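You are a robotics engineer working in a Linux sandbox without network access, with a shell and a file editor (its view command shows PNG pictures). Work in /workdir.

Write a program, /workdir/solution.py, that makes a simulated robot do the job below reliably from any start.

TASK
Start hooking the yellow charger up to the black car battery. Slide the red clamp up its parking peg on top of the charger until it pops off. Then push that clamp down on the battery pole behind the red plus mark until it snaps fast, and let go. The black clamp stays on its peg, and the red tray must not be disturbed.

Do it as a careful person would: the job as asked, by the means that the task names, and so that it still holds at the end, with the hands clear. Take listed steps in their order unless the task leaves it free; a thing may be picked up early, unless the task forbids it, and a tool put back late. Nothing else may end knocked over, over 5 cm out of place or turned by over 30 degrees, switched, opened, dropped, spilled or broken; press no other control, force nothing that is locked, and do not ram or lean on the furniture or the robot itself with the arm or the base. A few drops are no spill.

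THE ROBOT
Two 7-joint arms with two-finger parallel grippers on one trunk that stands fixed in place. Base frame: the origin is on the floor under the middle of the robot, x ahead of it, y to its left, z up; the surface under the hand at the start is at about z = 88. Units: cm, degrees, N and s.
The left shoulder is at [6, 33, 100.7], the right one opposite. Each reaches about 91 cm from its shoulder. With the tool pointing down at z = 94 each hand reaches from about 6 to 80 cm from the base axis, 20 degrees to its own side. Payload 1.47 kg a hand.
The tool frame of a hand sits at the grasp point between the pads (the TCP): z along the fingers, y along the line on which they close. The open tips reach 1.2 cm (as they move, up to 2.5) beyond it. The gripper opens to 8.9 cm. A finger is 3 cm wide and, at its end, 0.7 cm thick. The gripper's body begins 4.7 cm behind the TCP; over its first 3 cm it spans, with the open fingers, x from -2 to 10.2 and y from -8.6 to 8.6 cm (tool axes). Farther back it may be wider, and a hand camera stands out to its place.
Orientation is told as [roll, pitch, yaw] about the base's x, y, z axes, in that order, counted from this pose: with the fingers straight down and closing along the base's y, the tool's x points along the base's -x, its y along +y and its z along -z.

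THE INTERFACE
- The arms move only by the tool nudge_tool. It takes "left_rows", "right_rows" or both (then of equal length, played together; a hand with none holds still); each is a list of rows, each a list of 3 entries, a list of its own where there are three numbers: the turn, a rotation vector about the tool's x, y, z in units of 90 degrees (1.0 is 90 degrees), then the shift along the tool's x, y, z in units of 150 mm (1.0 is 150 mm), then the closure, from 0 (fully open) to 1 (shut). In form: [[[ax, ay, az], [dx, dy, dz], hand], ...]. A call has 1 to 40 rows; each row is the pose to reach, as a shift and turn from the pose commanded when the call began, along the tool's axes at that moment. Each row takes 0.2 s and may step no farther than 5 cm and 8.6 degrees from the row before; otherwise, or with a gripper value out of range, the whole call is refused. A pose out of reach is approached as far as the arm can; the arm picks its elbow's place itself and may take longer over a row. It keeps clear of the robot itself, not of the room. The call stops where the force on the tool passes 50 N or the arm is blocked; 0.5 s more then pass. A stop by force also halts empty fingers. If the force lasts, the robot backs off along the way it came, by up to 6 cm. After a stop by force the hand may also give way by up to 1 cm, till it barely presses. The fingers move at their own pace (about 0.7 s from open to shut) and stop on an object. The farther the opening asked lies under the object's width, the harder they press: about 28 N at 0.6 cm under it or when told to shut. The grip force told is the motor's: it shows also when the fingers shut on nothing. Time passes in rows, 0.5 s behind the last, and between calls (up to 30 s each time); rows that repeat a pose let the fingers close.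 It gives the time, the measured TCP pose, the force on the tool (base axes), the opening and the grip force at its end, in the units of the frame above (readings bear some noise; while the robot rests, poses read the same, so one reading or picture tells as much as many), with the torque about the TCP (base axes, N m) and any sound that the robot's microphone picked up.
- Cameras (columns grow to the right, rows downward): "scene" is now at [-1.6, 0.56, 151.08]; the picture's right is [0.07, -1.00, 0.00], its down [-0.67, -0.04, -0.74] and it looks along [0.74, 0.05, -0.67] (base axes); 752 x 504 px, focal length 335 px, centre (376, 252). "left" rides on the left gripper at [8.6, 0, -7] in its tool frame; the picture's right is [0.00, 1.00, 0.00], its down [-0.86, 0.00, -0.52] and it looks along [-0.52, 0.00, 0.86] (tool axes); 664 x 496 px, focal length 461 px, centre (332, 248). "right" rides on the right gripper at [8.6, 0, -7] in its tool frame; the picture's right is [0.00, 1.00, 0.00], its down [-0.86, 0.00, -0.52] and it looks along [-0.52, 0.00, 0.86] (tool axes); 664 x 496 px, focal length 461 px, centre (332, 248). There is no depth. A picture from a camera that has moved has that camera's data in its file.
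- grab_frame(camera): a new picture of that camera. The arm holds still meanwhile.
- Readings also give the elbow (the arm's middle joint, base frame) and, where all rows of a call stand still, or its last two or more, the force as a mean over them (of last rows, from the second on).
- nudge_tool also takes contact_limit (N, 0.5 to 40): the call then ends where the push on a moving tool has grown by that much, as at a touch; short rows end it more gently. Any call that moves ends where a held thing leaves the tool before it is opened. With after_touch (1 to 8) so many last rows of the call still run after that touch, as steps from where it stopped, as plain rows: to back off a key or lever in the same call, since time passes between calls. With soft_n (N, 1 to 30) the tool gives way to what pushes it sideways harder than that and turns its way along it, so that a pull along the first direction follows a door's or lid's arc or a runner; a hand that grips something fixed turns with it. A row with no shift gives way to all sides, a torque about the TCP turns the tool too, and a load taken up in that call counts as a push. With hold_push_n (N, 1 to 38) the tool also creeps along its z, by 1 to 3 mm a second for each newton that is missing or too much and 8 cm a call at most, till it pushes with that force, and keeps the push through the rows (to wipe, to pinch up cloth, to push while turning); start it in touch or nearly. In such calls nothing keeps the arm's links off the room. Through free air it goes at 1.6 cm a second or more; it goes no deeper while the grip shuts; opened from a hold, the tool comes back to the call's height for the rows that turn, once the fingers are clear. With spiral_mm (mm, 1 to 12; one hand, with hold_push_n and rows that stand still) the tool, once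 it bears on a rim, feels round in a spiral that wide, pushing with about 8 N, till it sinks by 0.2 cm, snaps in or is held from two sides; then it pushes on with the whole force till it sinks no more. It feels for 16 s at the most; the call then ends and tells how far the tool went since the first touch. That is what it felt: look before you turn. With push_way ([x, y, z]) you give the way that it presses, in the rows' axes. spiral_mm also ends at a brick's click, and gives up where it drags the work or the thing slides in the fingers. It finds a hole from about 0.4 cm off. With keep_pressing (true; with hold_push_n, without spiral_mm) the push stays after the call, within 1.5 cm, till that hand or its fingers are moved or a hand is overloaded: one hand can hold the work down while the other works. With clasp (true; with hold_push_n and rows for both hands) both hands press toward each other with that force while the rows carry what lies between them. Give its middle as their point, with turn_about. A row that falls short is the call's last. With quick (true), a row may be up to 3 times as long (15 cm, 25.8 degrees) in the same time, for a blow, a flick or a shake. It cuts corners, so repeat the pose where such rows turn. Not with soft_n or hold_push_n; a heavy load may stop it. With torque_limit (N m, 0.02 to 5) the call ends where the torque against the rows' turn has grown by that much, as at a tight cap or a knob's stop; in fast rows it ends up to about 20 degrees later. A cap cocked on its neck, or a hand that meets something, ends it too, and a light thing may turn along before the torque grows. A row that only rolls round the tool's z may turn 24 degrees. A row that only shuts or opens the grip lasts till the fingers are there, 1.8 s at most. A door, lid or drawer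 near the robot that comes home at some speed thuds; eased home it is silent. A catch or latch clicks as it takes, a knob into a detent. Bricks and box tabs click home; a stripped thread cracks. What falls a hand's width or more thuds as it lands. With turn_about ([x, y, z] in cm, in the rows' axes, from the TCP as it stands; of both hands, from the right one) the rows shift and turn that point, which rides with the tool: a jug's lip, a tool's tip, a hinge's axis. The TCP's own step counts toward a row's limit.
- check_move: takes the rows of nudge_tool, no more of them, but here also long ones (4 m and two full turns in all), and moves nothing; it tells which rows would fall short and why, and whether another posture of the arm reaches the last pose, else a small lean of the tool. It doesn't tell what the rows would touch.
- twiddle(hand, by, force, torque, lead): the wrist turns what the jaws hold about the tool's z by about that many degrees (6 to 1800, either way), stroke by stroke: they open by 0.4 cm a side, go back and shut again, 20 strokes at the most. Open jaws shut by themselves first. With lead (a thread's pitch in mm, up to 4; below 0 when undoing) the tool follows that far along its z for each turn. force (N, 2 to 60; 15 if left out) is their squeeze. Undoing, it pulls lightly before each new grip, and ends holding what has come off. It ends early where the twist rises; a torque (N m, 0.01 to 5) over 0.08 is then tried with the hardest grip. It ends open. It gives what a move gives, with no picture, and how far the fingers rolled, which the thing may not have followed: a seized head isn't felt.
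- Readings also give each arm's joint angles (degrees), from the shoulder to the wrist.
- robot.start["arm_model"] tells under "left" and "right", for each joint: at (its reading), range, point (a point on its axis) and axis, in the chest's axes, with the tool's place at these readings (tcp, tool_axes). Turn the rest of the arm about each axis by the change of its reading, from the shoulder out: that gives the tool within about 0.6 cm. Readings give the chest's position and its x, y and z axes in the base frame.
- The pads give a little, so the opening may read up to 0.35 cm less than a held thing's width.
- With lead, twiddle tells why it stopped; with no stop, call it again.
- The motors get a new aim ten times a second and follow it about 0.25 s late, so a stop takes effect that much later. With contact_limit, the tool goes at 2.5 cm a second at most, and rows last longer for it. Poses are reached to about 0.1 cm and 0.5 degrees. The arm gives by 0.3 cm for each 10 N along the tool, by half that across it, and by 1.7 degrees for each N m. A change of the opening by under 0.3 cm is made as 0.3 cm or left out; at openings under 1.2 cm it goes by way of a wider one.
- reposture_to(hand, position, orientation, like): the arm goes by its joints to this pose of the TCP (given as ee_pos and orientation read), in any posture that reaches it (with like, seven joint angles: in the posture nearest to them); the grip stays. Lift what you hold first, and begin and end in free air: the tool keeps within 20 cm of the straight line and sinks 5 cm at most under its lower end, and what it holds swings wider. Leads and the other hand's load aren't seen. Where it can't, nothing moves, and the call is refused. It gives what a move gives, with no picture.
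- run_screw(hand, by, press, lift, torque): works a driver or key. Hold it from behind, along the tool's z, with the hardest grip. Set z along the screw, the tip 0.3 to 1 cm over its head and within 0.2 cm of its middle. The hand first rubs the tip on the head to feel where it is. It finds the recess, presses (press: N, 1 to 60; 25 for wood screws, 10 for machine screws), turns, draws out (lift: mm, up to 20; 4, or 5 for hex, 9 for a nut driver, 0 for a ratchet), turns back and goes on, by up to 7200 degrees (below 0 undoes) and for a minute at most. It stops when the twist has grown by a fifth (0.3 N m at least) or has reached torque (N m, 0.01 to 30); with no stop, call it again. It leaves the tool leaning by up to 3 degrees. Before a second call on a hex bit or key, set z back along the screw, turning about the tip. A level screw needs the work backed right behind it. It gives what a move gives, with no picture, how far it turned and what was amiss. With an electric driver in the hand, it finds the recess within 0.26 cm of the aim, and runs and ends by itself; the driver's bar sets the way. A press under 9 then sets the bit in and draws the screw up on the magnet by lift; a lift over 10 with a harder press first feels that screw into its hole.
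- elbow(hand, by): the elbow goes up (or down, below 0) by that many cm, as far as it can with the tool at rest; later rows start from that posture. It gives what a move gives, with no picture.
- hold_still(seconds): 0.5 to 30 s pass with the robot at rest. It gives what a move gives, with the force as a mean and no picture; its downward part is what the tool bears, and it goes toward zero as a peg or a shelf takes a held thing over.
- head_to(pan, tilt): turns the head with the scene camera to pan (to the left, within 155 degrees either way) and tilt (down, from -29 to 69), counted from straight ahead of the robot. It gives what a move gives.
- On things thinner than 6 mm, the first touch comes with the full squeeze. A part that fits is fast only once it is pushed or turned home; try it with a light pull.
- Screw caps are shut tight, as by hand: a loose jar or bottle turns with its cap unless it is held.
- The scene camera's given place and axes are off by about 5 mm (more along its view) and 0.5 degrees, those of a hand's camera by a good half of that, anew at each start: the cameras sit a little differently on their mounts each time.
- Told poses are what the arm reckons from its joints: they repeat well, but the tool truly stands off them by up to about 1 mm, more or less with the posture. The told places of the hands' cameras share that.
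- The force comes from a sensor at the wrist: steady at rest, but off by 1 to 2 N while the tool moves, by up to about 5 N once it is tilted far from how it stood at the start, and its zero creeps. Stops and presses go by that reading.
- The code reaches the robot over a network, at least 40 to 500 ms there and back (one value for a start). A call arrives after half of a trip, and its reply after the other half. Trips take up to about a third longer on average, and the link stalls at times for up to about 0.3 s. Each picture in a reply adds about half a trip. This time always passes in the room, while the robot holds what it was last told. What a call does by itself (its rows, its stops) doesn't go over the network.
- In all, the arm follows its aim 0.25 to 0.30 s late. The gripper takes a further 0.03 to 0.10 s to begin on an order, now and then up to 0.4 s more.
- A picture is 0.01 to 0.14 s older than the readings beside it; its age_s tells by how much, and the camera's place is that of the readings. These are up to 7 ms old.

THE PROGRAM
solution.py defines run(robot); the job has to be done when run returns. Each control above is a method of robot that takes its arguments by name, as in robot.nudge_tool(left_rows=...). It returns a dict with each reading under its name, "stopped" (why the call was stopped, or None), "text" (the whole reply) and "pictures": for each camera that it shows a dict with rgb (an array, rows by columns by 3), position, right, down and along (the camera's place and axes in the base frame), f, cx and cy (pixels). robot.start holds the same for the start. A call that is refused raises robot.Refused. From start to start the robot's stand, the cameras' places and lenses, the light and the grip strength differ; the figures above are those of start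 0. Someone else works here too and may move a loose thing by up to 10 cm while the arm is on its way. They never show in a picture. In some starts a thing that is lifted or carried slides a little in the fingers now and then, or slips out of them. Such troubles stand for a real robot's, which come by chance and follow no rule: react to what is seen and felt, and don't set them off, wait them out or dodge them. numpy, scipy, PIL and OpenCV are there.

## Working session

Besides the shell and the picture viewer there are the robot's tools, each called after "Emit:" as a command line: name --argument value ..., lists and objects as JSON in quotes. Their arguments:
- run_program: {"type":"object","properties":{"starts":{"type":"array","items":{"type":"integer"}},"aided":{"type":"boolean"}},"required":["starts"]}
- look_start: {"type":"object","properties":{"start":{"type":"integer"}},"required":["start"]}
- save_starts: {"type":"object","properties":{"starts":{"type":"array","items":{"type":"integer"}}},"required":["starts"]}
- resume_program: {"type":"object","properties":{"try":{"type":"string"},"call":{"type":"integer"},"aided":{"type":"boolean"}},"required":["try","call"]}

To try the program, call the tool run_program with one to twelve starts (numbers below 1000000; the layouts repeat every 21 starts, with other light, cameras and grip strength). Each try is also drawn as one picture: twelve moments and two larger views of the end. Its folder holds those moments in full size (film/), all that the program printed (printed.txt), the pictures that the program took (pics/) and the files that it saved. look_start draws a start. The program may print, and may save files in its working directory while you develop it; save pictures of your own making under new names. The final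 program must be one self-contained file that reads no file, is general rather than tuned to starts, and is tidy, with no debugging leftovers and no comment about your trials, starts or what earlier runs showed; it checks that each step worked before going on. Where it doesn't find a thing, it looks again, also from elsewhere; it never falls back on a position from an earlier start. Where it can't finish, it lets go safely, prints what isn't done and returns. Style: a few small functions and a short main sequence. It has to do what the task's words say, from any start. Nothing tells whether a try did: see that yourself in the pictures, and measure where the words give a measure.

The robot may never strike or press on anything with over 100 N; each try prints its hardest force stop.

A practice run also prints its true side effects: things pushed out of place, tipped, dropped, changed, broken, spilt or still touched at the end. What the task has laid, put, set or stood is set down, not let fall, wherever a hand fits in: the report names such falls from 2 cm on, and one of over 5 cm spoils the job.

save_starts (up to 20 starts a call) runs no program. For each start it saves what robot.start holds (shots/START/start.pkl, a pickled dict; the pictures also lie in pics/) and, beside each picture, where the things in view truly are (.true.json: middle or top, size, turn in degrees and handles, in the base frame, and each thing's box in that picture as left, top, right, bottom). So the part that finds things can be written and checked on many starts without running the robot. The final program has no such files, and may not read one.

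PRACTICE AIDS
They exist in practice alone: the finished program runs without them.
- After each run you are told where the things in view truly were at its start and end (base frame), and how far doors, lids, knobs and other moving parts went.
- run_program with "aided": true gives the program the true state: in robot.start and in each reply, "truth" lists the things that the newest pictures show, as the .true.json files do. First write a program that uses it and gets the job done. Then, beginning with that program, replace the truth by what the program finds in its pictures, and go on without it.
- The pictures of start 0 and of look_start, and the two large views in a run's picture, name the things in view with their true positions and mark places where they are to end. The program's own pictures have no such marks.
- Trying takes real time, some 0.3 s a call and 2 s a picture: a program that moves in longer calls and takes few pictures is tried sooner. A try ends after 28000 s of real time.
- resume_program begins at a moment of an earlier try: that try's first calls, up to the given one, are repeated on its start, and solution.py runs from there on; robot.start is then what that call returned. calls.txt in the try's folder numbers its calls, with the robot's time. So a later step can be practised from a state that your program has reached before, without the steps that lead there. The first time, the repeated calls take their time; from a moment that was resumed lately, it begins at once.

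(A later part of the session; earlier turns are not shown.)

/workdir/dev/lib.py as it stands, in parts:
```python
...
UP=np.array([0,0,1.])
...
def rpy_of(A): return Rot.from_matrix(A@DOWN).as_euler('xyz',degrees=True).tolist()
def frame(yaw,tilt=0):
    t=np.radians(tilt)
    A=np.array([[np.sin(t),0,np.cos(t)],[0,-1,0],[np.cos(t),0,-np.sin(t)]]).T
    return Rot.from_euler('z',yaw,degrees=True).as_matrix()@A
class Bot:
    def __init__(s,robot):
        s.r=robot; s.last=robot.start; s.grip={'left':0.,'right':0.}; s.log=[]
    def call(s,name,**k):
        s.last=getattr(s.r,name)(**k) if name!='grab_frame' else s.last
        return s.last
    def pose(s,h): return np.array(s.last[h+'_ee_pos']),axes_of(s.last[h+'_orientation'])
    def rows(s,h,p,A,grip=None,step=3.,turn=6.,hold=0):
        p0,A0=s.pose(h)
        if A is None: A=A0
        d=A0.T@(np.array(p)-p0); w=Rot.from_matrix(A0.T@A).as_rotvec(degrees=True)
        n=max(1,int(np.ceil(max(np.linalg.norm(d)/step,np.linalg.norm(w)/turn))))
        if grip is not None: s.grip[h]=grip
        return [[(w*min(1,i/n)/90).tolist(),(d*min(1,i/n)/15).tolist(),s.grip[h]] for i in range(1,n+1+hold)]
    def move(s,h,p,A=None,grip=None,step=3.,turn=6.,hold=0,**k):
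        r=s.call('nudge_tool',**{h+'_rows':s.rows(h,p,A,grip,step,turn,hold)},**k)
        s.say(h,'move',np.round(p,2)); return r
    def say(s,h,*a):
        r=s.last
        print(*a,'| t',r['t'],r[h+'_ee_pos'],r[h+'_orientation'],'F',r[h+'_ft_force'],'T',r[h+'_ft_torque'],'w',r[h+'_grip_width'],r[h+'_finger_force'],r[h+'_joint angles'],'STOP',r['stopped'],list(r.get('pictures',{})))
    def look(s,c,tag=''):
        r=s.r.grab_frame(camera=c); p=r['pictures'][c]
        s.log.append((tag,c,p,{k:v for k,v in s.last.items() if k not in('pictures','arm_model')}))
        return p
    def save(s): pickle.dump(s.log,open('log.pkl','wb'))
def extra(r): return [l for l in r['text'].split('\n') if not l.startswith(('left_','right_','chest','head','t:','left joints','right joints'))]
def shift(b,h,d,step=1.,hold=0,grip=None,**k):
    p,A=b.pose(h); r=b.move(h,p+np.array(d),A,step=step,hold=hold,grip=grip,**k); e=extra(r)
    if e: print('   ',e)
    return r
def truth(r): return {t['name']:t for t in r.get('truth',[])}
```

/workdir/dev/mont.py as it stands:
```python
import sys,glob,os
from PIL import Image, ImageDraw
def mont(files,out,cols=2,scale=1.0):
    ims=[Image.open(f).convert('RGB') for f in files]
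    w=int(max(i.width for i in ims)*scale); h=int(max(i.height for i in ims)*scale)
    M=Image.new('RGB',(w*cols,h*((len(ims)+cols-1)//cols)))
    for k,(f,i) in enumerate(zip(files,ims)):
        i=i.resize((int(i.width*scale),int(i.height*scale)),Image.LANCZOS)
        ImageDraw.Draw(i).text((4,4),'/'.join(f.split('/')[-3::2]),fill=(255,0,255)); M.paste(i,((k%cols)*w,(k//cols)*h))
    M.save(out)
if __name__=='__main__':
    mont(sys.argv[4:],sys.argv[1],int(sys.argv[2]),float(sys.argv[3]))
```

```bash
cd /workdir; grep -E "^(move|\|)" runs/005_start1/printed.txt | sed -E 's/ T \[[^]]*\]//; s/STOP.*//' | cut -c1-175 | head -18; cd runs/005_start1/pics; python3 /workdir/dev/mont.py /tmp/a.png 3 0.75 $(ls *.png | tail -12)
```

```text
| t 4.9 [47.99, 21.98, 123.96] [-77.4, 90.0, 92.5] F [0.5, 0.8, -0.4] w 8.88 0.0 [82.6, -44.1, -29.7, 149.2, 57.5, -58.9, -69.1] 
| t 10.8 [44.01, -31.99, 124.0] [109.0, 89.9, -46.1] F [-0.3, -0.3, 0.0] w 8.88 0.0 [-79.2, -35.2, 29.3, 144.9, -70.9, -86.8, 67.5] 
move [ 59.64 -12.8  116.5 ] | t 15.6 [59.87, -12.77, 116.5] [56.8, 89.9, -148.0] F [0.6, 1.3, -0.2] w 8.88 0.0 [85.4, 30.7, -44.4, 106.9, 33.0, -36.9, -5.0] 
move [ 68.58 -12.56 114.5 ] | t 17.9 [68.51, -12.57, 114.54] [66.0, 89.9, -138.9] F [0.7, 0.9, 0.4] w 8.88 0.0 [67.3, 40.9, -37.1, 92.0, 21.4, -33.4, 5.9] 
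move [ 64.6  -14.01 111.5 ] | t 19.9 [64.62, -13.89, 111.49] [-118.5, 89.7, 36.4] F [0.7, 0.9, -0.3] w 8.88 0.0 [73.6, 41.2, -38.0, 98.4, 27.0, -38.8, 3.0] 
move [ 63.6  -33.32 115.5 ] | t 22.8 [63.61, -33.34, 115.4] [-133.0, 89.8, 107.2] F [-0.1, 0.1, -0.4] w 8.88 0.1 [-49.1, 45.6, 38.1, 74.5, -110.5, -71.2, 68.1] 
move [ 59.6  -4.  119.5] | t 25.2 [59.59, -4.01, 119.4] [-50.7, 90.0, 114.2] F [0.7, 0.7, -0.3] w 8.88 0.0 [95.7, 22.9, -54.4, 114.2, 47.0, -38.2, -19.4] 
move [ 68.6  20.  118. ] | t 28.0 [68.54, 19.89, 118.05] [-71.7, 90.0, 108.2] F [0.8, 0.0, -0.3] w 8.88 0.1 [70.8, 16.4, -55.3, 124.0, 24.5, -42.2, -4.7] 
move [ 75.6  17.  113.2] | t 30.2 [75.73, 17.09, 113.2] [-106.1, 90.0, 74.0] F [0.7, 0.6, -0.3] w 5.29 0.1 [57.5, 36.1, -48.7, 108.8, 21.5, -39.8, 10.2] 
move [ 84.9  17.  113.2] | t 33.2 [84.82, 17.03, 113.22] [-82.8, 90.0, 97.3] F [0.4, 0.3, -0.4] w 5.29 0.0 [43.1, 50.1, -44.3, 83.3, 19.7, -29.2, 15.5] 
move [ 84.82  17.03 113.22] | t 35.4 [84.81, 16.97, 113.23] [-91.4, 90.0, 88.6] F [1.5, -2.0, -0.3] w 2.57 28.1 [43.1, 50.1, -44.2, 83.3, 19.6, -29.3, 15.5] 
move [ 84.81  16.97 115.23] | t 38.3 [84.78, 17.07, 115.21] [-93.8, 90.0, 86.2] F [0.7, 0.6, -1.3] w 2.57 27.7 [43.1, 48.3, -44.5, 82.6, 18.9, -27.3, 14.9] 
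move [ 84.9  17.  117.2] | t 39.7 [84.93, 17.04, 117.22] [-83.0, 89.9, 97.1] F [0.7, 0.1, -1.4] w 2.57 27.6 [43.1, 47.1, -44.9, 81.0, 18.6, -24.7, 14.3] 
move [ 66.6  17.  117.2] | t 43.0 [66.61, 17.01, 117.16] [-84.8, 90.0, 95.2] F [1.2, 0.3, -1.6] w 2.57 27.9 [80.8, 18.6, -60.6, 125.7, 31.2, -43.2, -6.7] 
move [ 61.6 -12.  117.2] | t 47.0 [61.59, -12.12, 117.32] [69.6, 89.6, -115.3] F [1.1, 1.0, -1.4] w 2.57 27.5 [84.1, 50.6, -47.6, 67.7, 106.8, -36.8, -65.9] 
move [ 73.87 -16.13 115.7 ] | t 49.9 [73.9, -16.08, 115.67] [-137.3, 89.5, 17.4] F [0.8, 1.1, -0.9] w 2.57 27.7 [73.6, 79.2, -89.6, 55.0, 133.5, 8.9, -52.5] 
move [ 73.87 -16.13 112.9 ] | t 53.1 [73.83, -16.18, 112.95] [63.8, 90.0, -140.8] F [0.7, 1.5, -1.0] w 2.57 27.7 [74.4, 81.9, -90.1, 55.9, 138.1, 8.1, -54.5] 
move [ 73.83 -16.18 110.95] | t 55.6 [73.82, -16.12, 112.03] [2.1, 90.0, 157.3] F [0.6, 1.2, -0.7] w 2.57 27.8 [74.8, 83.1, -91.0, 56.7, 140.7, 8.4, -55.7] 
```

View /tmp/a.png

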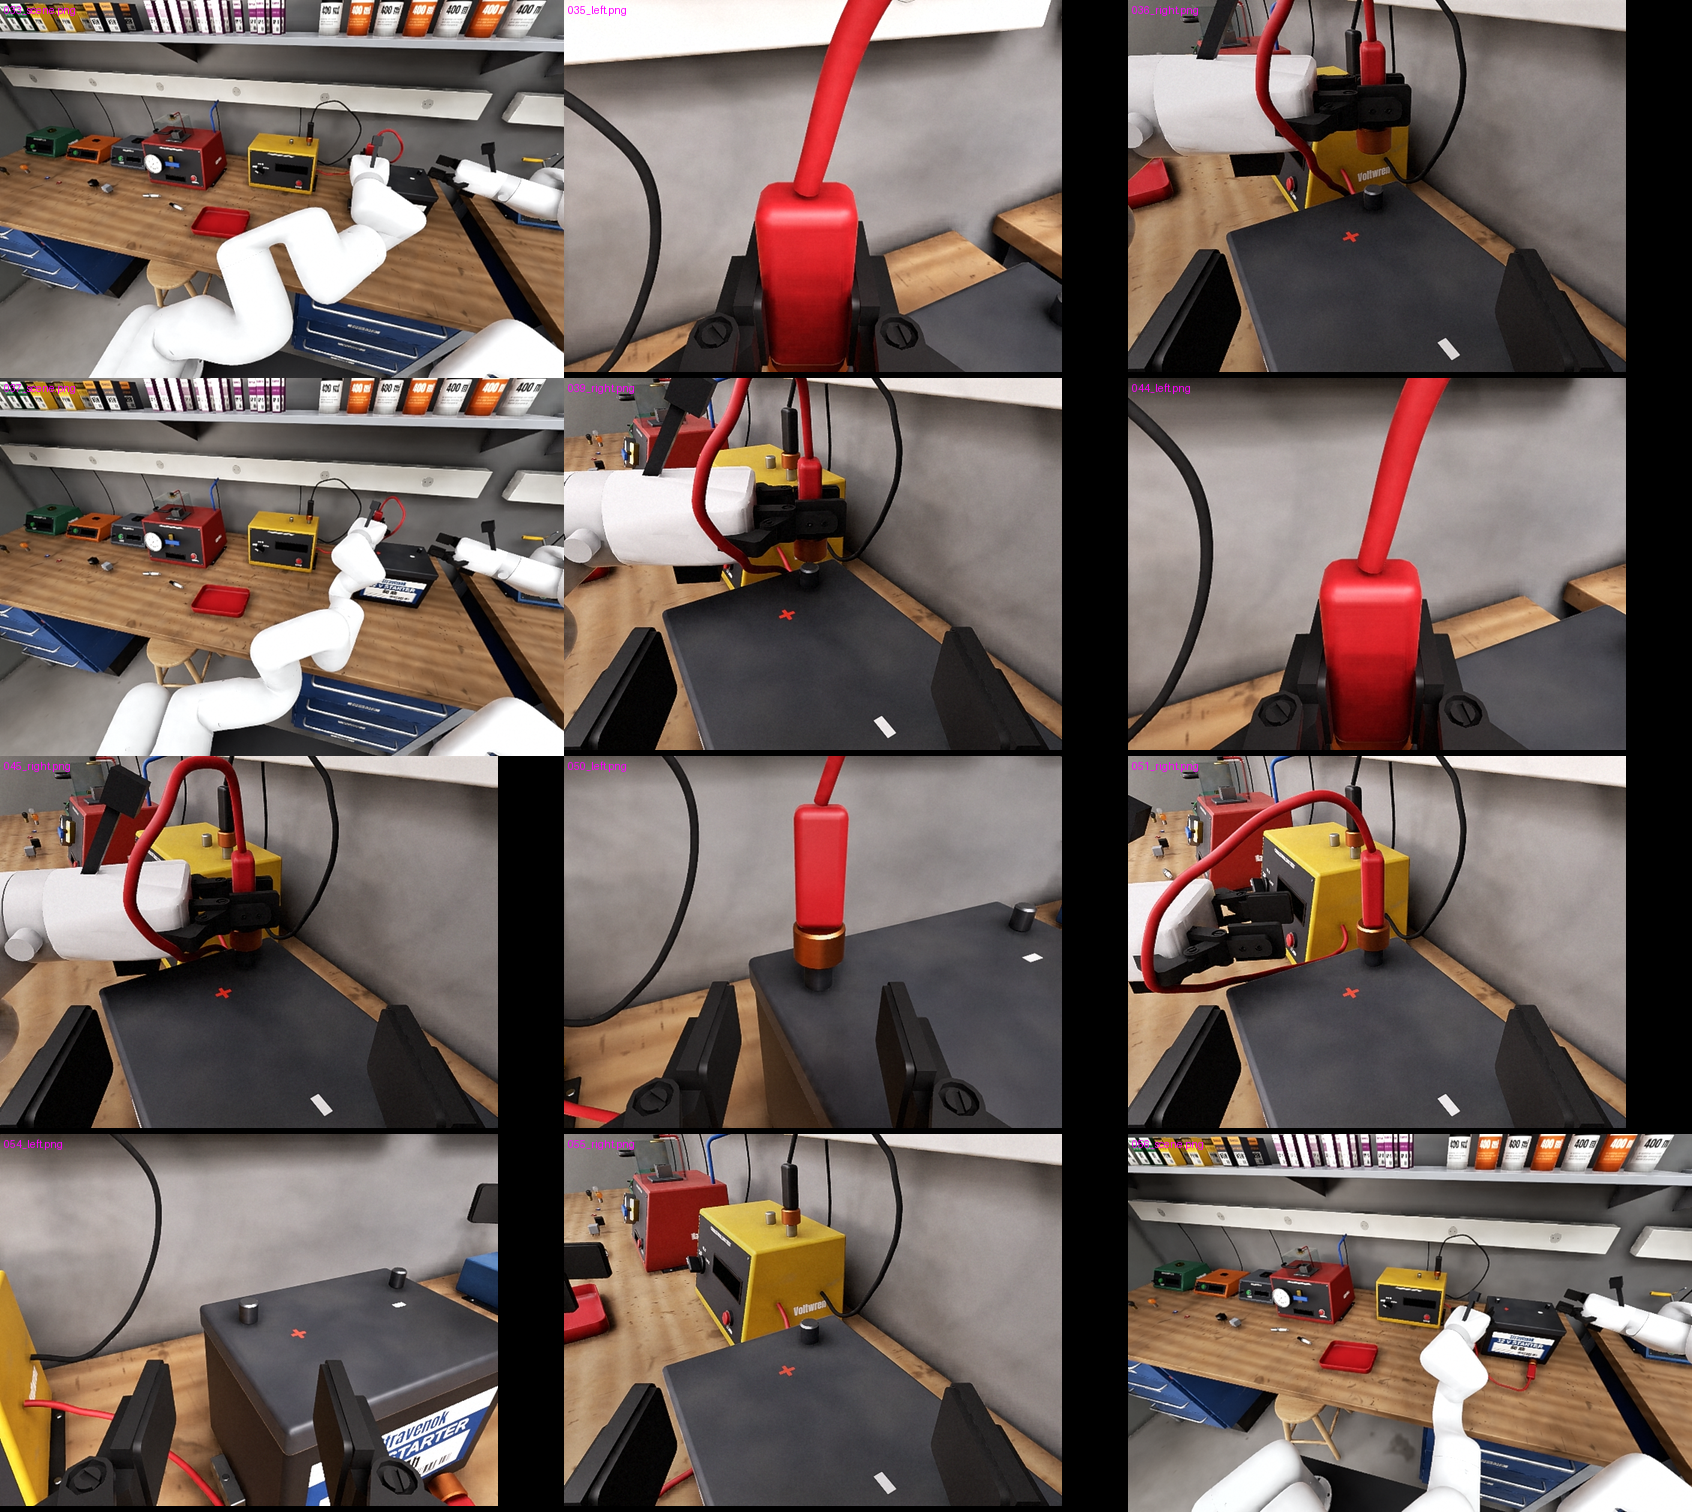

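```bash
cd /workdir; cat > dev/view.py <<'E'
import sys,pickle,numpy as np
from PIL import Image, ImageDraw
def load(run): return pickle.load(open(f'/workdir/runs/{run}/log.pkl','rb'))
def sheet(items,out,cols,scale):
    ims=[(n,Image.fromarray(a)) for n,a in items]
    w=int(max(i.width for _,i in ims)*scale); h=int(max(i.height for _,i in ims)*scale)
    M=Image.new('RGB',(w*cols,h*((len(ims)+cols-1)//cols)))
    for k,(n,i) in enumerate(ims):
        i=i.resize((int(i.width*scale),int(i.height*scale)),Image.LANCZOS)
        ImageDraw.Draw(i).text((4,4),n,fill=(255,0,255)); M.paste(i,((k%cols)*w,(k//cols)*h))
    M.save(out)
if __name__=='__main__':
    cols,scale,sel=int(sys.argv[1]),float(sys.argv[2]),sys.argv[3].split(',')
    it=[]
    for run in sys.argv[4:]:
        for e in load(run):
            if e[0]!='truth' and f'{e[1]}:{e[0]}' in sel: it.append((f'{run} {e[0]}',e[2]['rgb']))
    sheet(it,'/tmp/a.png',cols,scale)
E
python3 dev/view.py 4 0.6 right:over,right:on,right:done 005_start0 005_start5 005_start2 005_start4
```

```text
(no output)
```

View /tmp/a.png

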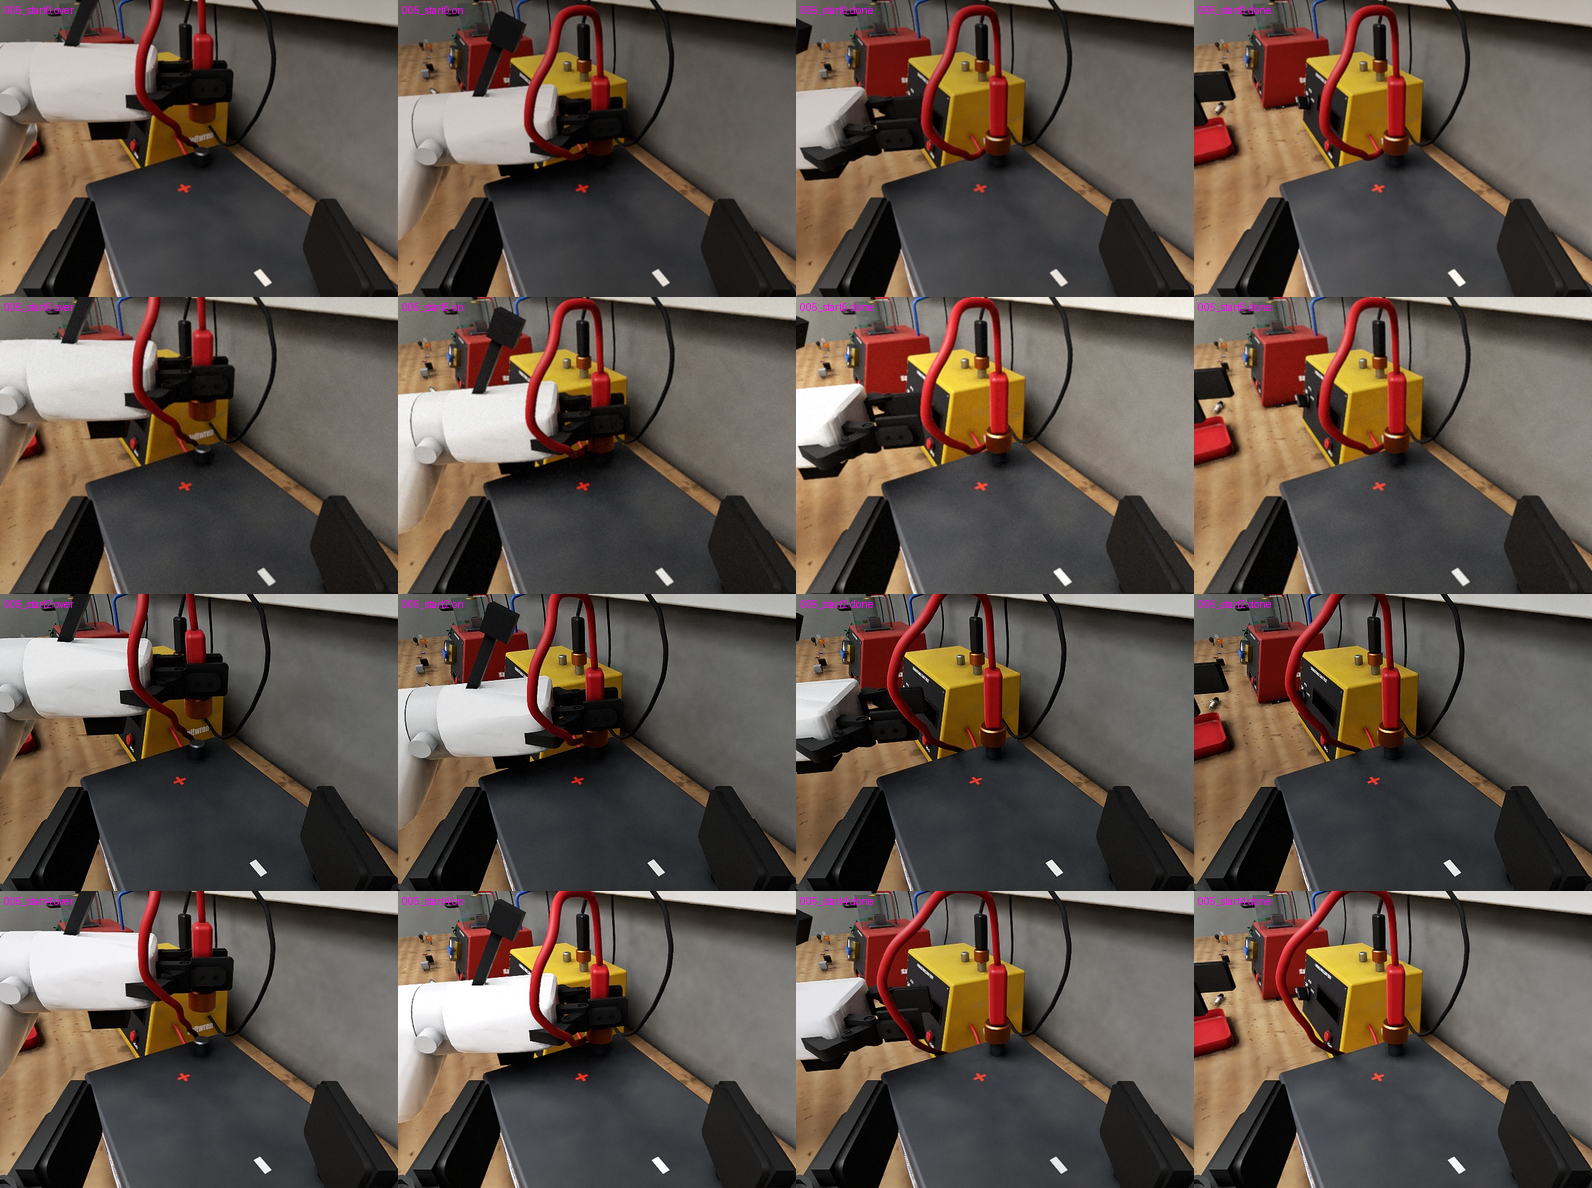

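```bash
cd /workdir; python3 - <<'E'
s=open('dev/lib.py').read()
s=s.replace("""        print(*a,'| t',r['t'],r[h+'_ee_pos'],r[h+'_orientation'],'F',r[h+'_ft_force'],'T',r[h+'_ft_torque'],'w',r[h+'_grip_width'],r[h+'_finger_force'],r[h+'_joint angles'],'STOP',r['stopped'],list(r.get('pictures',{})))""",
"""        note(*a,'| t',r['t'],r[h+'_ee_pos'],'F',r[h+'_ft_force'],'w',r[h+'_grip_width'],[int(q) for q in r[h+'_joint angles']],[e[:70] for e in extra(r)] or '')""")
s=s.replace("class Bot:","def note(*a):\n    with open('log.txt','a') as f: print(*a,file=f)\nclass Bot:")
s=s.replace("    if e: print('   ',e)\n","")
open('dev/lib.py','w').write(s)
E
cat dev/lib.py > solution.py; cat >> solution.py <<'E'
def run(robot):
    b=Bot(robot)
    try: go(b,robot)
    finally: b.save()
def go(b,robot):
    T=truth(robot.start)
    if 'battery plus pole' in T: pole=np.array(T['battery plus pole']['centre'])+[0,0,1]
    else: pole=np.array(T['parts tray']['centre'])+[26,-53,18]
    peg=pole+[11,33,1.5]
    b.log.append(('truth',pole,peg,None))
    var=int(robot.start['pictures']['scene']['f']*10)%4
    r=b.call('reposture_to',hand='left',position=[52,20,124],orientation=rpy_of(frame(-12,0)),like=[20,-10,0,135,10,-45,-10]); b.say('left')
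    r=b.call('reposture_to',hand='right',position=[50,-26,124],orientation=rpy_of(frame(15,0)),like=[20,-10,0,135,10,-45,-10]); b.say('right')
    b.look('left','wide');b.look('right','wide');b.look('scene','wide')
    A=frame(-25,0); x,y,z=A.T
    b.move('left',pole-z*14+y*3+UP*9,A,grip=0); b.look('left','pole')
    b.move('left',pole-z*6+y*-1+UP*7,A,step=2); b.look('left','pole')
    b.move('left',pole-z*9+y*2+UP*4,A,step=2); b.look('left','pole')
    AR=frame(65,0)
    b.move('right',pole-AR[:,2]*20+UP*7,AR); b.look('right','pole')
    H=4.2
    A=frame(0,0); x,y,z=A.T
    b.move('left',pole+[-14,12,12],frame(-15,0))
    b.call('reposture_to',hand='left',position=(peg-z*16+y*-3+UP*9).tolist(),orientation=rpy_of(A),like=[20,10,0,120,10,-45,-10]); b.say('left'); b.look('left','clamp')
    b.move('left',peg-z*9+UP*H,A,grip=0.4); b.look('left','clamp')
    b.move('left',peg+[0.3,0,H],A,step=1.5,hold=1)
    shift(b,'left',[0,0,0],grip=1,hold=4); b.look('left','held')
    r=shift(b,'left',[0,0,2],step=0.25); print(extra(r))
    b.move('left',peg+[0.3,0,H+4],A,step=1.5); b.look('left','held')
    A=frame(-25,0); x,y,z=A.T; off=z*0.3
    r=b.move('left',peg+[-9,0,H+8],frame(-5,0),step=2); print(extra(r))
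    r=b.move('left',pole+UP*(H+11),A,step=2); print(extra(r))
    b.move('left',pole+off+UP*(H+4),A,step=2)
    b.look('left','held');b.look('right','over')
    d=[z,-z,y,-y][var]
    for e in [0.9,0.7,0.55,0.4,0.25,0]:
        b.move('left',pole+off+d*e+UP*(H+1.5),A,step=1,hold=1)
        b.look('right','near')
        f0=b.last['left_ft_force'][2]
        shift(b,'left',[0,0,-2.5],step=0.2,contact_limit=4)
        zc=b.last['left_ee_pos'][2]; n=0; snap=False
        while n<8 and not snap:
            r=shift(b,'left',[0,0,-0.3],step=0.15,hold=1); n+=1; f=r['left_ft_force'][2]-f0
            snap='snap' in r['text']
            if f>36: break
        print('var',var,'e',e,'touch',round(zc-pole[2],2),'end',round(r['left_ee_pos'][2]-pole[2],2),'n',n,'f',round(f,1),snap)
        if snap: break
        shift(b,'left',[0,0,1.5+f/30])
    b.look('left','held');b.look('right','on')
    for k in range(4):
        f=b.last['left_ft_force'][2]-f0
        if f<5: break
        shift(b,'left',[0,0,(f-2)/35],hold=2,step=0.3)
    shift(b,'left',[0,0,0],grip=0.45,hold=3)
    shift(b,'left',-z*5,step=1.); b.look('right','done')
    shift(b,'left',-y*9+UP*4-z*2,step=1.); b.look('left','done');b.look('right','done')
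    shift(b,'left',-z*10+UP*3,step=1.5); b.look('left','done');b.look('right','done');b.look('scene','done')
E
```

```text
(no output)
```

Emit:
run_program --starts '[6,7,8,9,10,11]' --aided true

```text
start 6: the program ran to its end; ended at 162 s after 113 calls; force stops 0; side effects: booster plus lead is still touched; picture: runs/006_start6/film.png
truly, at the start (base frame, cm): plus clamp peg middle [79.6, 12.0, 108.0], turned -90.0 degrees; battery plus pole middle [68.6, -21.0, 106.5], turned -90.0 degrees; minus clamp middle [79.6, 4.0, 113.3], turned -90.0 degrees; parts tray middle [42.6, 32.0, 89.5], turned -86.0 degrees
truly, at the end (base frame, cm): plus clamp peg middle [79.6, 12.0, 108.0], turned -90.0 degrees; battery plus pole middle [68.6, -21.0, 106.5], turned -90.0 degrees; minus clamp middle [79.6, 4.0, 113.3], turned -90.0 degrees; parts tray middle [42.6, 32.0, 89.5], turned -86.0 degrees; plus clamp middle [55.6, -3.6, 108.4], turned -68.0 degrees; plus lead middle [63.4, -10.3, 109.5]; minus lead middle [82.1, -8.1, 112.9]; load test key middle [67.7, 6.0, 94.2], slid to -0.0 (shut 0.0, open 0.4); charger mode switch middle [68.0, 24.0, 97.5], turned to 0.0 degrees (shut 0.0, open 120.0); spark plug box middle [77.4, 17.5, 151.5], turned -91.0 degrees
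truly, parts that move: charger mode switch turns from 0 (shut) to 120 (open) degrees: 0 at the start, 0 to 0 on the way, 0 at the end; load test key slides from 0 (shut) to 4 (open) mm: -0 at the start, -0 to -0 on the way, -0 at the end; ignition key slides from 0 (shut) to 4 (open) mm: -0 at the start, -0 to -0 on the way, -0 at the end
solution.py:45: UserWarning: Gimbal lock detected. Setting third angle to zero since it is not possible to uniquely determine all angles.
  try: go(b,robot)
['heard: pop']
[]
[]
var 3 e 0.9 touch 4.24 end 4.24 n 8 f 21.7 False
var 3 e 0.7 touch 4.2 end 4.23 n 8 f 22.0 False
var 3 e 0.55 touch 4.22 end 4.23 n 8 f 22.6 False
var 3 e 0.4 touch 4.22 end 4.22 n 8 f 22.6 False
var 3 e 0.25 touch 4.38 end 4.33 n 8 f 23.0 False
var 3 e 0 touch 4.55 end 4.36 n 8 f 21.4 False

start 7: the program ran to its end; ended at 146 s after 113 calls; force stops 0; side effects: booster plus lead is still touched; picture: runs/006_start7/film.png
truly, at the start (base frame, cm): battery plus pole middle [73.6, -16.0, 106.5], turned -90.0 degrees; minus clamp middle [84.6, 9.0, 113.3], turned -90.0 degrees; parts tray middle [47.6, 37.0, 89.5], turned -86.0 degrees
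truly, at the end (base frame, cm): plus clamp peg middle [84.6, 17.0, 108.0], turned -90.0 degrees; battery plus pole middle [73.6, -16.0, 106.5], turned -90.0 degrees; minus clamp middle [84.6, 9.0, 113.3], turned -90.0 degrees; parts tray middle [47.6, 37.0, 89.5], turned -86.0 degrees; plus clamp middle [60.4, 1.2, 107.7], turned -68.0 degrees; plus lead middle [68.4, -5.2, 109.4]; minus lead middle [87.1, -3.1, 112.9]; load test key middle [72.7, 11.0, 94.2], slid to -0.0 (shut 0.0, open 0.4); charger mode switch middle [73.0, 29.0, 97.5], turned to 0.0 degrees (shut 0.0, open 120.0)
truly, parts that move: charger mode switch turns from 0 (shut) to 120 (open) degrees: 0 at the start, 0 to 0 on the way, 0 at the end; load test key slides from 0 (shut) to 4 (open) mm: -0 at the start, -0 to -0 on the way, -0 at the end; ignition key slides from 0 (shut) to 4 (open) mm: -0 at the start, -0 to -0 on the way, -0 at the end
solution.py:45: UserWarning: Gimbal lock detected. Setting third angle to zero since it is not possible to uniquely determine all angles.
  try: go(b,robot)
['heard: pop']
[]
[]
var 3 e 0.9 touch 4.02 end 4.05 n 8 f 20.9 False
var 3 e 0.7 touch 4.04 end 4.05 n 8 f 20.4 False
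var 3 e 0.55 touch 4.03 end 4.07 n 8 f 20.7 False
var 3 e 0.4 touch 4.04 end 4.05 n 8 f 20.8 False
var 3 e 0.25 touch 4.18 end 4.17 n 8 f 20.3 False
var 3 e 0 touch 4.2 end 4.17 n 8 f 20.5 False

start 8: the program ran to its end; ended at 169 s after 113 calls; force stops 0; side effects: booster plus lead is still touched; picture: runs/006_start8/film.png
truly, at the start (base frame, cm): battery plus pole middle [68.6, -16.0, 106.5], turned -90.0 degrees; minus clamp middle [79.6, 9.0, 113.3], turned -90.0 degrees; parts tray middle [42.6, 37.0, 89.5], turned -86.0 degrees
truly, at the end (base frame, cm): plus clamp peg middle [79.6, 17.0, 108.0], turned -90.0 degrees; battery plus pole middle [68.6, -16.0, 106.5], turned -90.0 degrees; minus clamp middle [79.6, 9.0, 113.3], turned -90.0 degrees; parts tray middle [42.6, 37.0, 89.5], turned -86.0 degrees; plus clamp middle [55.4, 1.9, 109.0], turned -67.0 degrees; plus lead middle [63.4, -5.2, 110.0]; minus lead middle [82.1, -3.1, 112.9]; load test key middle [67.7, 11.0, 94.2], slid to -0.0 (shut 0.0, open 0.4); charger mode switch middle [68.0, 29.0, 97.5], turned to 0.0 degrees (shut 0.0, open 120.0); spark plug box middle [77.4, 22.5, 151.5], turned -91.0 degrees; spray can middle [80.6, -3.1, 157.7], turned -93.0 degrees
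truly, parts that move: charger mode switch turns from 0 (shut) to 120 (open) degrees: 0 at the start, 0 to 0 on the way, 0 at the end; load test key slides from 0 (shut) to 4 (open) mm: -0 at the start, -0 to -0 on the way, -0 at the end
solution.py:45: UserWarning: Gimbal lock detected. Setting third angle to zero since it is not possible to uniquely determine all angles.
  try: go(b,robot)
['heard: pop']
[]
[]
var 2 e 0.9 touch 5.22 end 5.24 n 8 f 21.7 False
var 2 e 0.7 touch 5.21 end 5.22 n 8 f 21.6 False
var 2 e 0.55 touch 5.23 end 5.21 n 8 f 21.5 False
var 2 e 0.4 touch 5.21 end 5.22 n 8 f 21.7 False
var 2 e 0.25 touch 5.21 end 5.22 n 8 f 21.6 False
var 2 e 0 touch 5.2 end 5.22 n 8 f 22.2 False

start 9: the program ran to its end; ended at 141 s after 104 calls; force stops 0; side effects: none; picture: runs/006_start9/film.png
truly, at the start (base frame, cm): plus clamp peg middle [79.6, 12.0, 108.0], turned -90.0 degrees; battery plus pole middle [68.6, -21.0, 106.5], turned -90.0 degrees; minus clamp middle [79.6, 4.0, 113.3], turned -90.0 degrees; parts tray middle [42.6, 32.0, 89.5], turned -86.0 degrees
truly, at the end (base frame, cm): plus clamp peg middle [79.6, 12.0, 108.0], turned -90.0 degrees; battery plus pole middle [68.6, -21.0, 106.5], turned -90.0 degrees; minus clamp middle [79.6, 4.0, 113.3], turned -90.0 degrees; parts tray middle [42.6, 32.0, 89.5], turned -86.0 degrees; plus lead middle [66.7, -18.0, 109.3]; plus clamp middle [68.6, -21.0, 111.8], turned -115.0 degrees; minus lead middle [82.1, -8.1, 112.9]; load test key middle [67.7, 6.0, 94.2], slid to -0.0 (shut 0.0, open 0.4); charger mode switch middle [68.0, 24.0, 97.5], turned to 0.0 degrees (shut 0.0, open 120.0)
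truly, parts that move: charger mode switch turns from 0 (shut) to 120 (open) degrees: 0 at the start, 0 to 0 on the way, 0 at the end; load test key slides from 0 (shut) to 4 (open) mm: -0 at the start, -0 to -0 on the way, -0 at the end; ignition key slides from 0 (shut) to 4 (open) mm: -0 at the start, -0 to -0 on the way, -0 at the end
solution.py:45: UserWarning: Gimbal lock detected. Setting third angle to zero since it is not possible to uniquely determine all angles.
  try: go(b,robot)
['heard: pop']
[]
[]
var 1 e 0.9 touch 4.06 end 4.06 n 8 f 23.0 False
var 1 e 0.7 touch 4.05 end 4.07 n 8 f 22.4 False
var 1 e 0.55 touch 4.06 end 4.08 n 8 f 22.4 False
var 1 e 0.4 touch 4.06 end 4.08 n 8 f 22.4 False
var 1 e 0.25 touch 4.35 end 4.09 n 8 f 20.4 True

start 10: the program ran to its end; ended at 169 s after 113 calls; force stops 0; side effects: booster plus lead is still touched; picture: runs/006_start10/film.png
truly, at the start (base frame, cm): plus clamp peg middle [84.6, 17.0, 108.0], turned -90.0 degrees; battery plus pole middle [73.6, -16.0, 106.5], turned -90.0 degrees; minus clamp middle [84.6, 9.0, 113.3], turned -90.0 degrees; parts tray middle [47.6, 37.0, 89.5], turned -86.0 degrees
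truly, at the end (base frame, cm): plus clamp peg middle [84.6, 17.0, 108.0], turned -90.0 degrees; battery plus pole middle [73.6, -16.0, 106.5], turned -90.0 degrees; minus clamp middle [84.6, 9.0, 113.3], turned -90.0 degrees; parts tray middle [47.6, 37.0, 89.5], turned -86.0 degrees; plus clamp middle [60.6, 1.6, 108.6], turned -70.0 degrees; plus lead middle [68.3, -5.4, 109.4]; minus lead middle [87.1, -3.1, 112.9]; load test key middle [72.7, 11.0, 94.2], slid to -0.0 (shut 0.0, open 0.4); charger mode switch middle [73.0, 29.0, 97.5], turned to 0.0 degrees (shut 0.0, open 120.0)
truly, parts that move: charger mode switch turns from 0 (shut) to 120 (open) degrees: 0 at the start, 0 to 0 on the way, 0 at the end; load test key slides from 0 (shut) to 4 (open) mm: -0 at the start, -0 to -0 on the way, -0 at the end; ignition key slides from 0 (shut) to 4 (open) mm: -0 at the start, -0 to -0 on the way, -0 at the end
solution.py:45: UserWarning: Gimbal lock detected. Setting third angle to zero since it is not possible to uniquely determine all angles.
  try: go(b,robot)
['heard: pop']
[]
[]
var 2 e 0.9 touch 4.2 end 4.24 n 8 f 20.6 False
var 2 e 0.7 touch 4.18 end 4.21 n 8 f 20.9 False
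var 2 e 0.55 touch 4.19 end 4.22 n 8 f 21.5 False
var 2 e 0.4 touch 4.2 end 4.21 n 8 f 21.3 False
var 2 e 0.25 touch 4.35 end 4.34 n 8 f 20.4 False
var 2 e 0 touch 4.49 end 4.35 n 8 f 17.3 False

start 11: the program ran to its end; ended at 174 s after 113 calls; force stops 0; side effects: booster plus lead is still touched; picture: runs/006_start11/film.png
truly, at the start (base frame, cm): plus clamp peg middle [79.6, 17.0, 108.0], turned -90.0 degrees; battery plus pole middle [68.6, -16.0, 106.5], turned -90.0 degrees; minus clamp middle [79.6, 9.0, 113.3], turned -90.0 degrees; parts tray middle [42.6, 37.0, 89.5], turned -86.0 degrees
truly, at the end (base frame, cm): plus clamp peg middle [79.6, 17.0, 108.0], turned -90.0 degrees; battery plus pole middle [68.6, -16.0, 106.5], turned -90.0 degrees; minus clamp middle [79.6, 9.0, 113.3], turned -90.0 degrees; parts tray middle [42.6, 37.0, 89.5], turned -86.0 degrees; plus clamp middle [55.6, 1.5, 108.5], turned -69.0 degrees; plus lead middle [63.3, -5.4, 109.4]; minus lead middle [82.1, -3.1, 112.9]; load test key middle [67.7, 11.0, 94.2], slid to -0.0 (shut 0.0, open 0.4); charger mode switch middle [68.0, 29.0, 97.5], turned to 0.0 degrees (shut 0.0, open 120.0)
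truly, parts that move: charger mode switch turns from 0 (shut) to 120 (open) degrees: 0 at the start, 0 to 0 on the way, 0 at the end; load test key slides from 0 (shut) to 4 (open) mm: -0 at the start, -0 to -0 on the way, -0 at the end; ignition key slides from 0 (shut) to 4 (open) mm: -0 at the start, -0 to -0 on the way, -0 at the end
solution.py:45: UserWarning: Gimbal lock detected. Setting third angle to zero since it is not possible to uniquely determine all angles.
  try: go(b,robot)
['heard: pop']
[]
[]
var 1 e 0.9 touch 4.1 end 4.1 n 8 f 22.1 False
var 1 e 0.7 touch 4.08 end 4.11 n 8 f 22.2 False
var 1 e 0.55 touch 4.1 end 4.1 n 8 f 22.4 False
var 1 e 0.4 touch 4.08 end 4.12 n 8 f 22.6 False
var 1 e 0.25 touch 4.42 end 4.23 n 8 f 20.6 False
var 1 e 0 touch 4.38 end 4.21 n 8 f 20.4 False
```

```bash
cd /workdir; cut -c1-150 runs/006_start6/log.txt | sed -n '14,34p'; echo ...; cut -c1-150 runs/006_start6/log.txt | tail -32; python3 dev/view.py 4 0.6 right:over,left:held 006_start8 006_start7 006_start6
```

```text
move [ 70.6  12.  121.2] | t 38.2 [70.56, 12.08, 121.07] F [-2.0, -1.7, -2.0] w 2.57 [21, 16, 9, 108, 40, -42, -34] 
move [ 68.6 -21.  122.7] | t 43.6 [68.61, -20.97, 122.8] F [-2.3, -1.2, -2.4] w 2.57 [74, 56, -57, 62, 48, -8, -3] 
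move [ 68.87 -21.13 115.7 ] | t 45.2 [68.81, -21.15, 115.76] F [-2.0, -1.4, -1.2] w 2.57 [72, 58, -48, 66, 47, -18, -4] 
move [ 69.25 -20.31 113.2 ] | t 47.5 [69.25, -20.33, 113.2] F [-2.3, -1.2, -1.3] w 2.57 [70, 57, -42, 69, 42, -22, -4] 
move [ 69.25 -20.33 110.7 ] | t 50.9 [69.28, -20.31, 111.74] F [-2.5, -1.5, 0.1] w 2.57 [69, 58, -41, 69, 41, -25, -3] ['stopped in row 12 (left hand)
move [ 69.28 -20.31 111.44] | t 52.3 [69.26, -20.29, 111.74] F [-2.0, -1.8, 2.8] w 2.57 [69, 58, -41, 69, 41, -25, -3] 
move [ 69.26 -20.29 111.44] | t 53.7 [69.25, -20.29, 111.74] F [-1.8, -1.7, 5.3] w 2.57 [69, 58, -41, 69, 41, -25, -3] 
move [ 69.25 -20.29 111.44] | t 55.1 [69.24, -20.28, 111.75] F [-0.9, -1.7, 8.0] w 2.57 [69, 58, -40, 69, 41, -25, -3] 
move [ 69.24 -20.28 111.45] | t 56.5 [69.24, -20.28, 111.75] F [-2.1, -0.2, 10.5] w 2.57 [69, 58, -40, 69, 41, -26, -3] 
move [ 69.24 -20.28 111.45] | t 57.9 [69.23, -20.27, 111.75] F [-3.3, 0.0, 13.0] w 2.57 [69, 58, -40, 69, 41, -26, -2] 
move [ 69.23 -20.27 111.45] | t 59.3 [69.2, -20.27, 111.73] F [-2.8, -0.4, 15.5] w 2.57 [68, 58, -40, 69, 41, -26, -2] 
move [ 69.2  -20.27 111.43] | t 60.7 [69.19, -20.26, 111.73] F [-2.1, -0.9, 18.0] w 2.57 [68, 58, -40, 69, 41, -26, -2] 
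move [ 69.19 -20.26 111.43] | t 62.1 [69.17, -20.25, 111.74] F [-1.5, -0.9, 20.4] w 2.57 [68, 58, -40, 69, 41, -27, -2] 
move [ 69.17 -20.25 113.96] | t 63.6 [69.33, -20.33, 111.7] F [-3.0, -0.6, 1.3] w 2.57 [69, 58, -41, 69, 42, -24, -3] 
move [ 69.17 -20.49 113.2 ] | t 65.0 [69.17, -20.55, 113.04] F [-2.3, -0.9, -1.2] w 2.57 [70, 57, -43, 68, 43, -22, -4] 
move [ 69.17 -20.55 110.54] | t 68.2 [69.14, -20.47, 111.7] F [-2.6, -1.5, -0.4] w 2.57 [69, 58, -41, 69, 42, -24, -3] ['stopped in row 11 (left hand)
move [ 69.14 -20.47 111.4 ] | t 69.7 [69.17, -20.54, 111.7] F [-1.4, -2.1, 2.6] w 2.57 [69, 58, -41, 69, 42, -24, -3] 
move [ 69.17 -20.54 111.4 ] | t 71.1 [69.16, -20.53, 111.7] F [-1.6, -2.0, 5.3] w 2.57 [69, 58, -41, 69, 42, -24, -3] 
move [ 69.16 -20.53 111.4 ] | t 72.5 [69.15, -20.52, 111.71] F [-0.7, -2.5, 7.8] w 2.57 [69, 58, -41, 69, 42, -24, -3] 
move [ 69.15 -20.52 111.41] | t 74.0 [69.13, -20.5, 111.71] F [-0.3, -2.8, 10.2] w 2.57 [69, 58, -41, 69, 42, -25, -3] 
move [ 69.13 -20.5  111.41] | t 75.5 [69.11, -20.48, 111.72] F [0.5, -3.3, 12.9] w 2.57 [69, 58, -41, 69, 42, -25, -3] 
...
move [ 68.96 -20.72 111.43] | t 108.9 [68.95, -20.72, 111.73] F [-3.7, -0.1, 10.3] w 2.57 [69, 58, -41, 69, 42, -25, -3] 
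move [ 68.95 -20.72 111.43] | t 110.4 [68.94, -20.7, 111.73] F [-3.4, -0.4, 13.0] w 2.57 [69, 58, -41, 69, 42, -25, -3] 
move [ 68.94 -20.7  111.43] | t 111.9 [68.93, -20.67, 111.71] F [-2.9, -0.7, 15.5] w 2.57 [69, 58, -41, 69, 42, -25, -3] 
move [ 68.93 -20.67 111.41] | t 113.3 [68.92, -20.67, 111.72] F [-2.4, -0.8, 18.4] w 2.57 [69, 59, -41, 69, 42, -26, -3] 
move [ 68.92 -20.67 111.42] | t 114.7 [68.9, -20.65, 111.72] F [-1.9, -1.2, 20.9] w 2.57 [69, 59, -40, 69, 42, -26, -3] 
move [ 68.9  -20.65 113.97] | t 116.1 [69.04, -20.78, 111.71] F [-3.3, -0.8, 1.8] w 2.57 [69, 58, -41, 69, 43, -24, -4] 
move [ 68.98 -20.9  113.2 ] | t 117.5 [69.02, -20.9, 113.02] F [-2.3, -0.9, -1.6] w 2.57 [70, 58, -43, 68, 44, -22, -4] 
move [ 69.02 -20.9  110.52] | t 120.7 [68.98, -20.91, 111.88] F [-2.0, -1.4, -0.5] w 2.57 [70, 58, -42, 68, 44, -23, -4] ['stopped in row 10 (left han
move [ 68.98 -20.91 111.58] | t 122.1 [68.95, -20.9, 111.87] F [-1.9, -1.1, 2.7] w 2.57 [70, 58, -42, 68, 43, -24, -4] 
move [ 68.95 -20.9  111.57] | t 123.5 [68.89, -20.87, 111.87] F [-1.7, -1.2, 5.5] w 2.57 [70, 58, -42, 68, 43, -24, -4] 
move [ 68.89 -20.87 111.57] | t 125.0 [68.88, -20.88, 111.87] F [-1.6, -1.7, 8.2] w 2.57 [70, 59, -41, 68, 43, -24, -4] 
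move [ 68.88 -20.88 111.57] | t 126.4 [68.83, -21.01, 111.88] F [-3.8, -1.6, 10.7] w 2.57 [70, 59, -41, 68, 43, -24, -4] 
move [ 68.83 -21.01 111.58] | t 127.8 [68.82, -21.01, 111.87] F [-3.7, -1.6, 13.4] w 2.57 [70, 59, -41, 68, 43, -25, -4] 
move [ 68.82 -21.01 111.57] | t 129.2 [68.8, -21.0, 111.87] F [-3.5, -1.7, 15.9] w 2.57 [69, 59, -41, 68, 43, -25, -3] 
move [ 68.8  -21.   111.57] | t 130.6 [68.78, -20.98, 111.85] F [-3.0, -1.9, 18.6] w 2.57 [69, 59, -41, 68, 43, -25, -3] 
move [ 68.78 -20.98 111.55] | t 132.0 [68.76, -20.96, 111.83] F [-2.5, -2.3, 21.4] w 2.57 [69, 59, -41, 68, 43, -26, -3] 
move [ 68.76 -20.96 114.1 ] | t 133.4 [68.89, -21.03, 111.9] F [-5.0, -1.4, 1.0] w 2.57 [70, 58, -42, 68, 44, -23, -4] 
move [ 68.87 -21.13 113.2 ] | t 134.8 [69.0, -21.07, 113.05] F [-2.4, -0.9, -1.4] w 2.57 [70, 58, -44, 67, 45, -21, -5] 
move [ 69.   -21.07 110.55] | t 137.4 [68.91, -21.09, 112.05] F [-3.9, -0.7, -1.9] w 2.57 [70, 59, -43, 68, 44, -22, -4] ['stopped in row 7 (left hand
move [ 68.91 -21.09 111.75] | t 138.8 [68.93, -21.09, 111.9] F [-4.6, -0.9, 0.6] w 2.57 [70, 59, -42, 68, 44, -23, -4] 
move [ 68.93 -21.09 111.6 ] | t 140.3 [68.92, -21.06, 111.89] F [-4.6, -1.5, 4.2] w 2.57 [70, 59, -42, 68, 44, -23, -4] 
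move [ 68.92 -21.06 111.59] | t 141.7 [68.9, -21.04, 111.89] F [-4.1, -1.8, 6.9] w 2.57 [70, 59, -42, 68, 44, -24, -4] 
move [ 68.9  -21.04 111.59] | t 143.1 [68.89, -21.05, 111.87] F [-3.6, -2.4, 9.6] w 2.57 [70, 59, -42, 68, 44, -24, -4] 
move [ 68.89 -21.05 111.57] | t 144.5 [68.88, -21.06, 111.87] F [-4.1, -1.4, 12.1] w 2.57 [70, 59, -42, 68, 44, -24, -4] 
move [ 68.88 -21.06 111.57] | t 145.9 [68.87, -21.04, 111.87] F [-3.4, -1.7, 14.6] w 2.57 [70, 59, -42, 68, 44, -24, -4] 
move [ 68.87 -21.04 111.57] | t 147.3 [68.85, -21.03, 111.87] F [-3.2, -1.8, 17.2] w 2.57 [69, 59, -42, 68, 44, -25, -4] 
move [ 68.85 -21.03 111.57] | t 148.9 [68.84, -21.02, 111.86] F [-2.8, -1.9, 20.0] w 2.57 [69, 59, -41, 68, 43, -25, -4] 
move [ 68.84 -21.02 114.07] | t 150.3 [68.94, -21.08, 111.88] F [-5.0, -0.6, 0.9] w 2.57 [70, 59, -42, 68, 44, -23, -4] 
move [ 68.94 -21.08 111.88] | t 152.8 [69.02, -21.06, 111.9] F [-2.4, -0.7, -0.8] w 4.83 [70, 59, -42, 67, 44, -23, -4] 
move [ 64.49 -18.95 111.9 ] | t 154.7 [64.5, -19.0, 111.85] F [-2.2, -0.7, -1.3] w 4.83 [75, 48, -38, 85, 39, -32, -5] 
move [ 66.49 -10.   115.85] | t 158.1 [66.4, -9.95, 115.83] F [-2.3, -0.7, -1.5] w 4.83 [65, 32, -32, 100, 20, -36, 0] 
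move [ 57.34  -5.72 118.83] | t 161.2 [57.38, -5.69, 118.77] F [-2.1, -0.8, -1.7] w 4.83 [79, 12, -34, 121, 29, -43, -15] 
```

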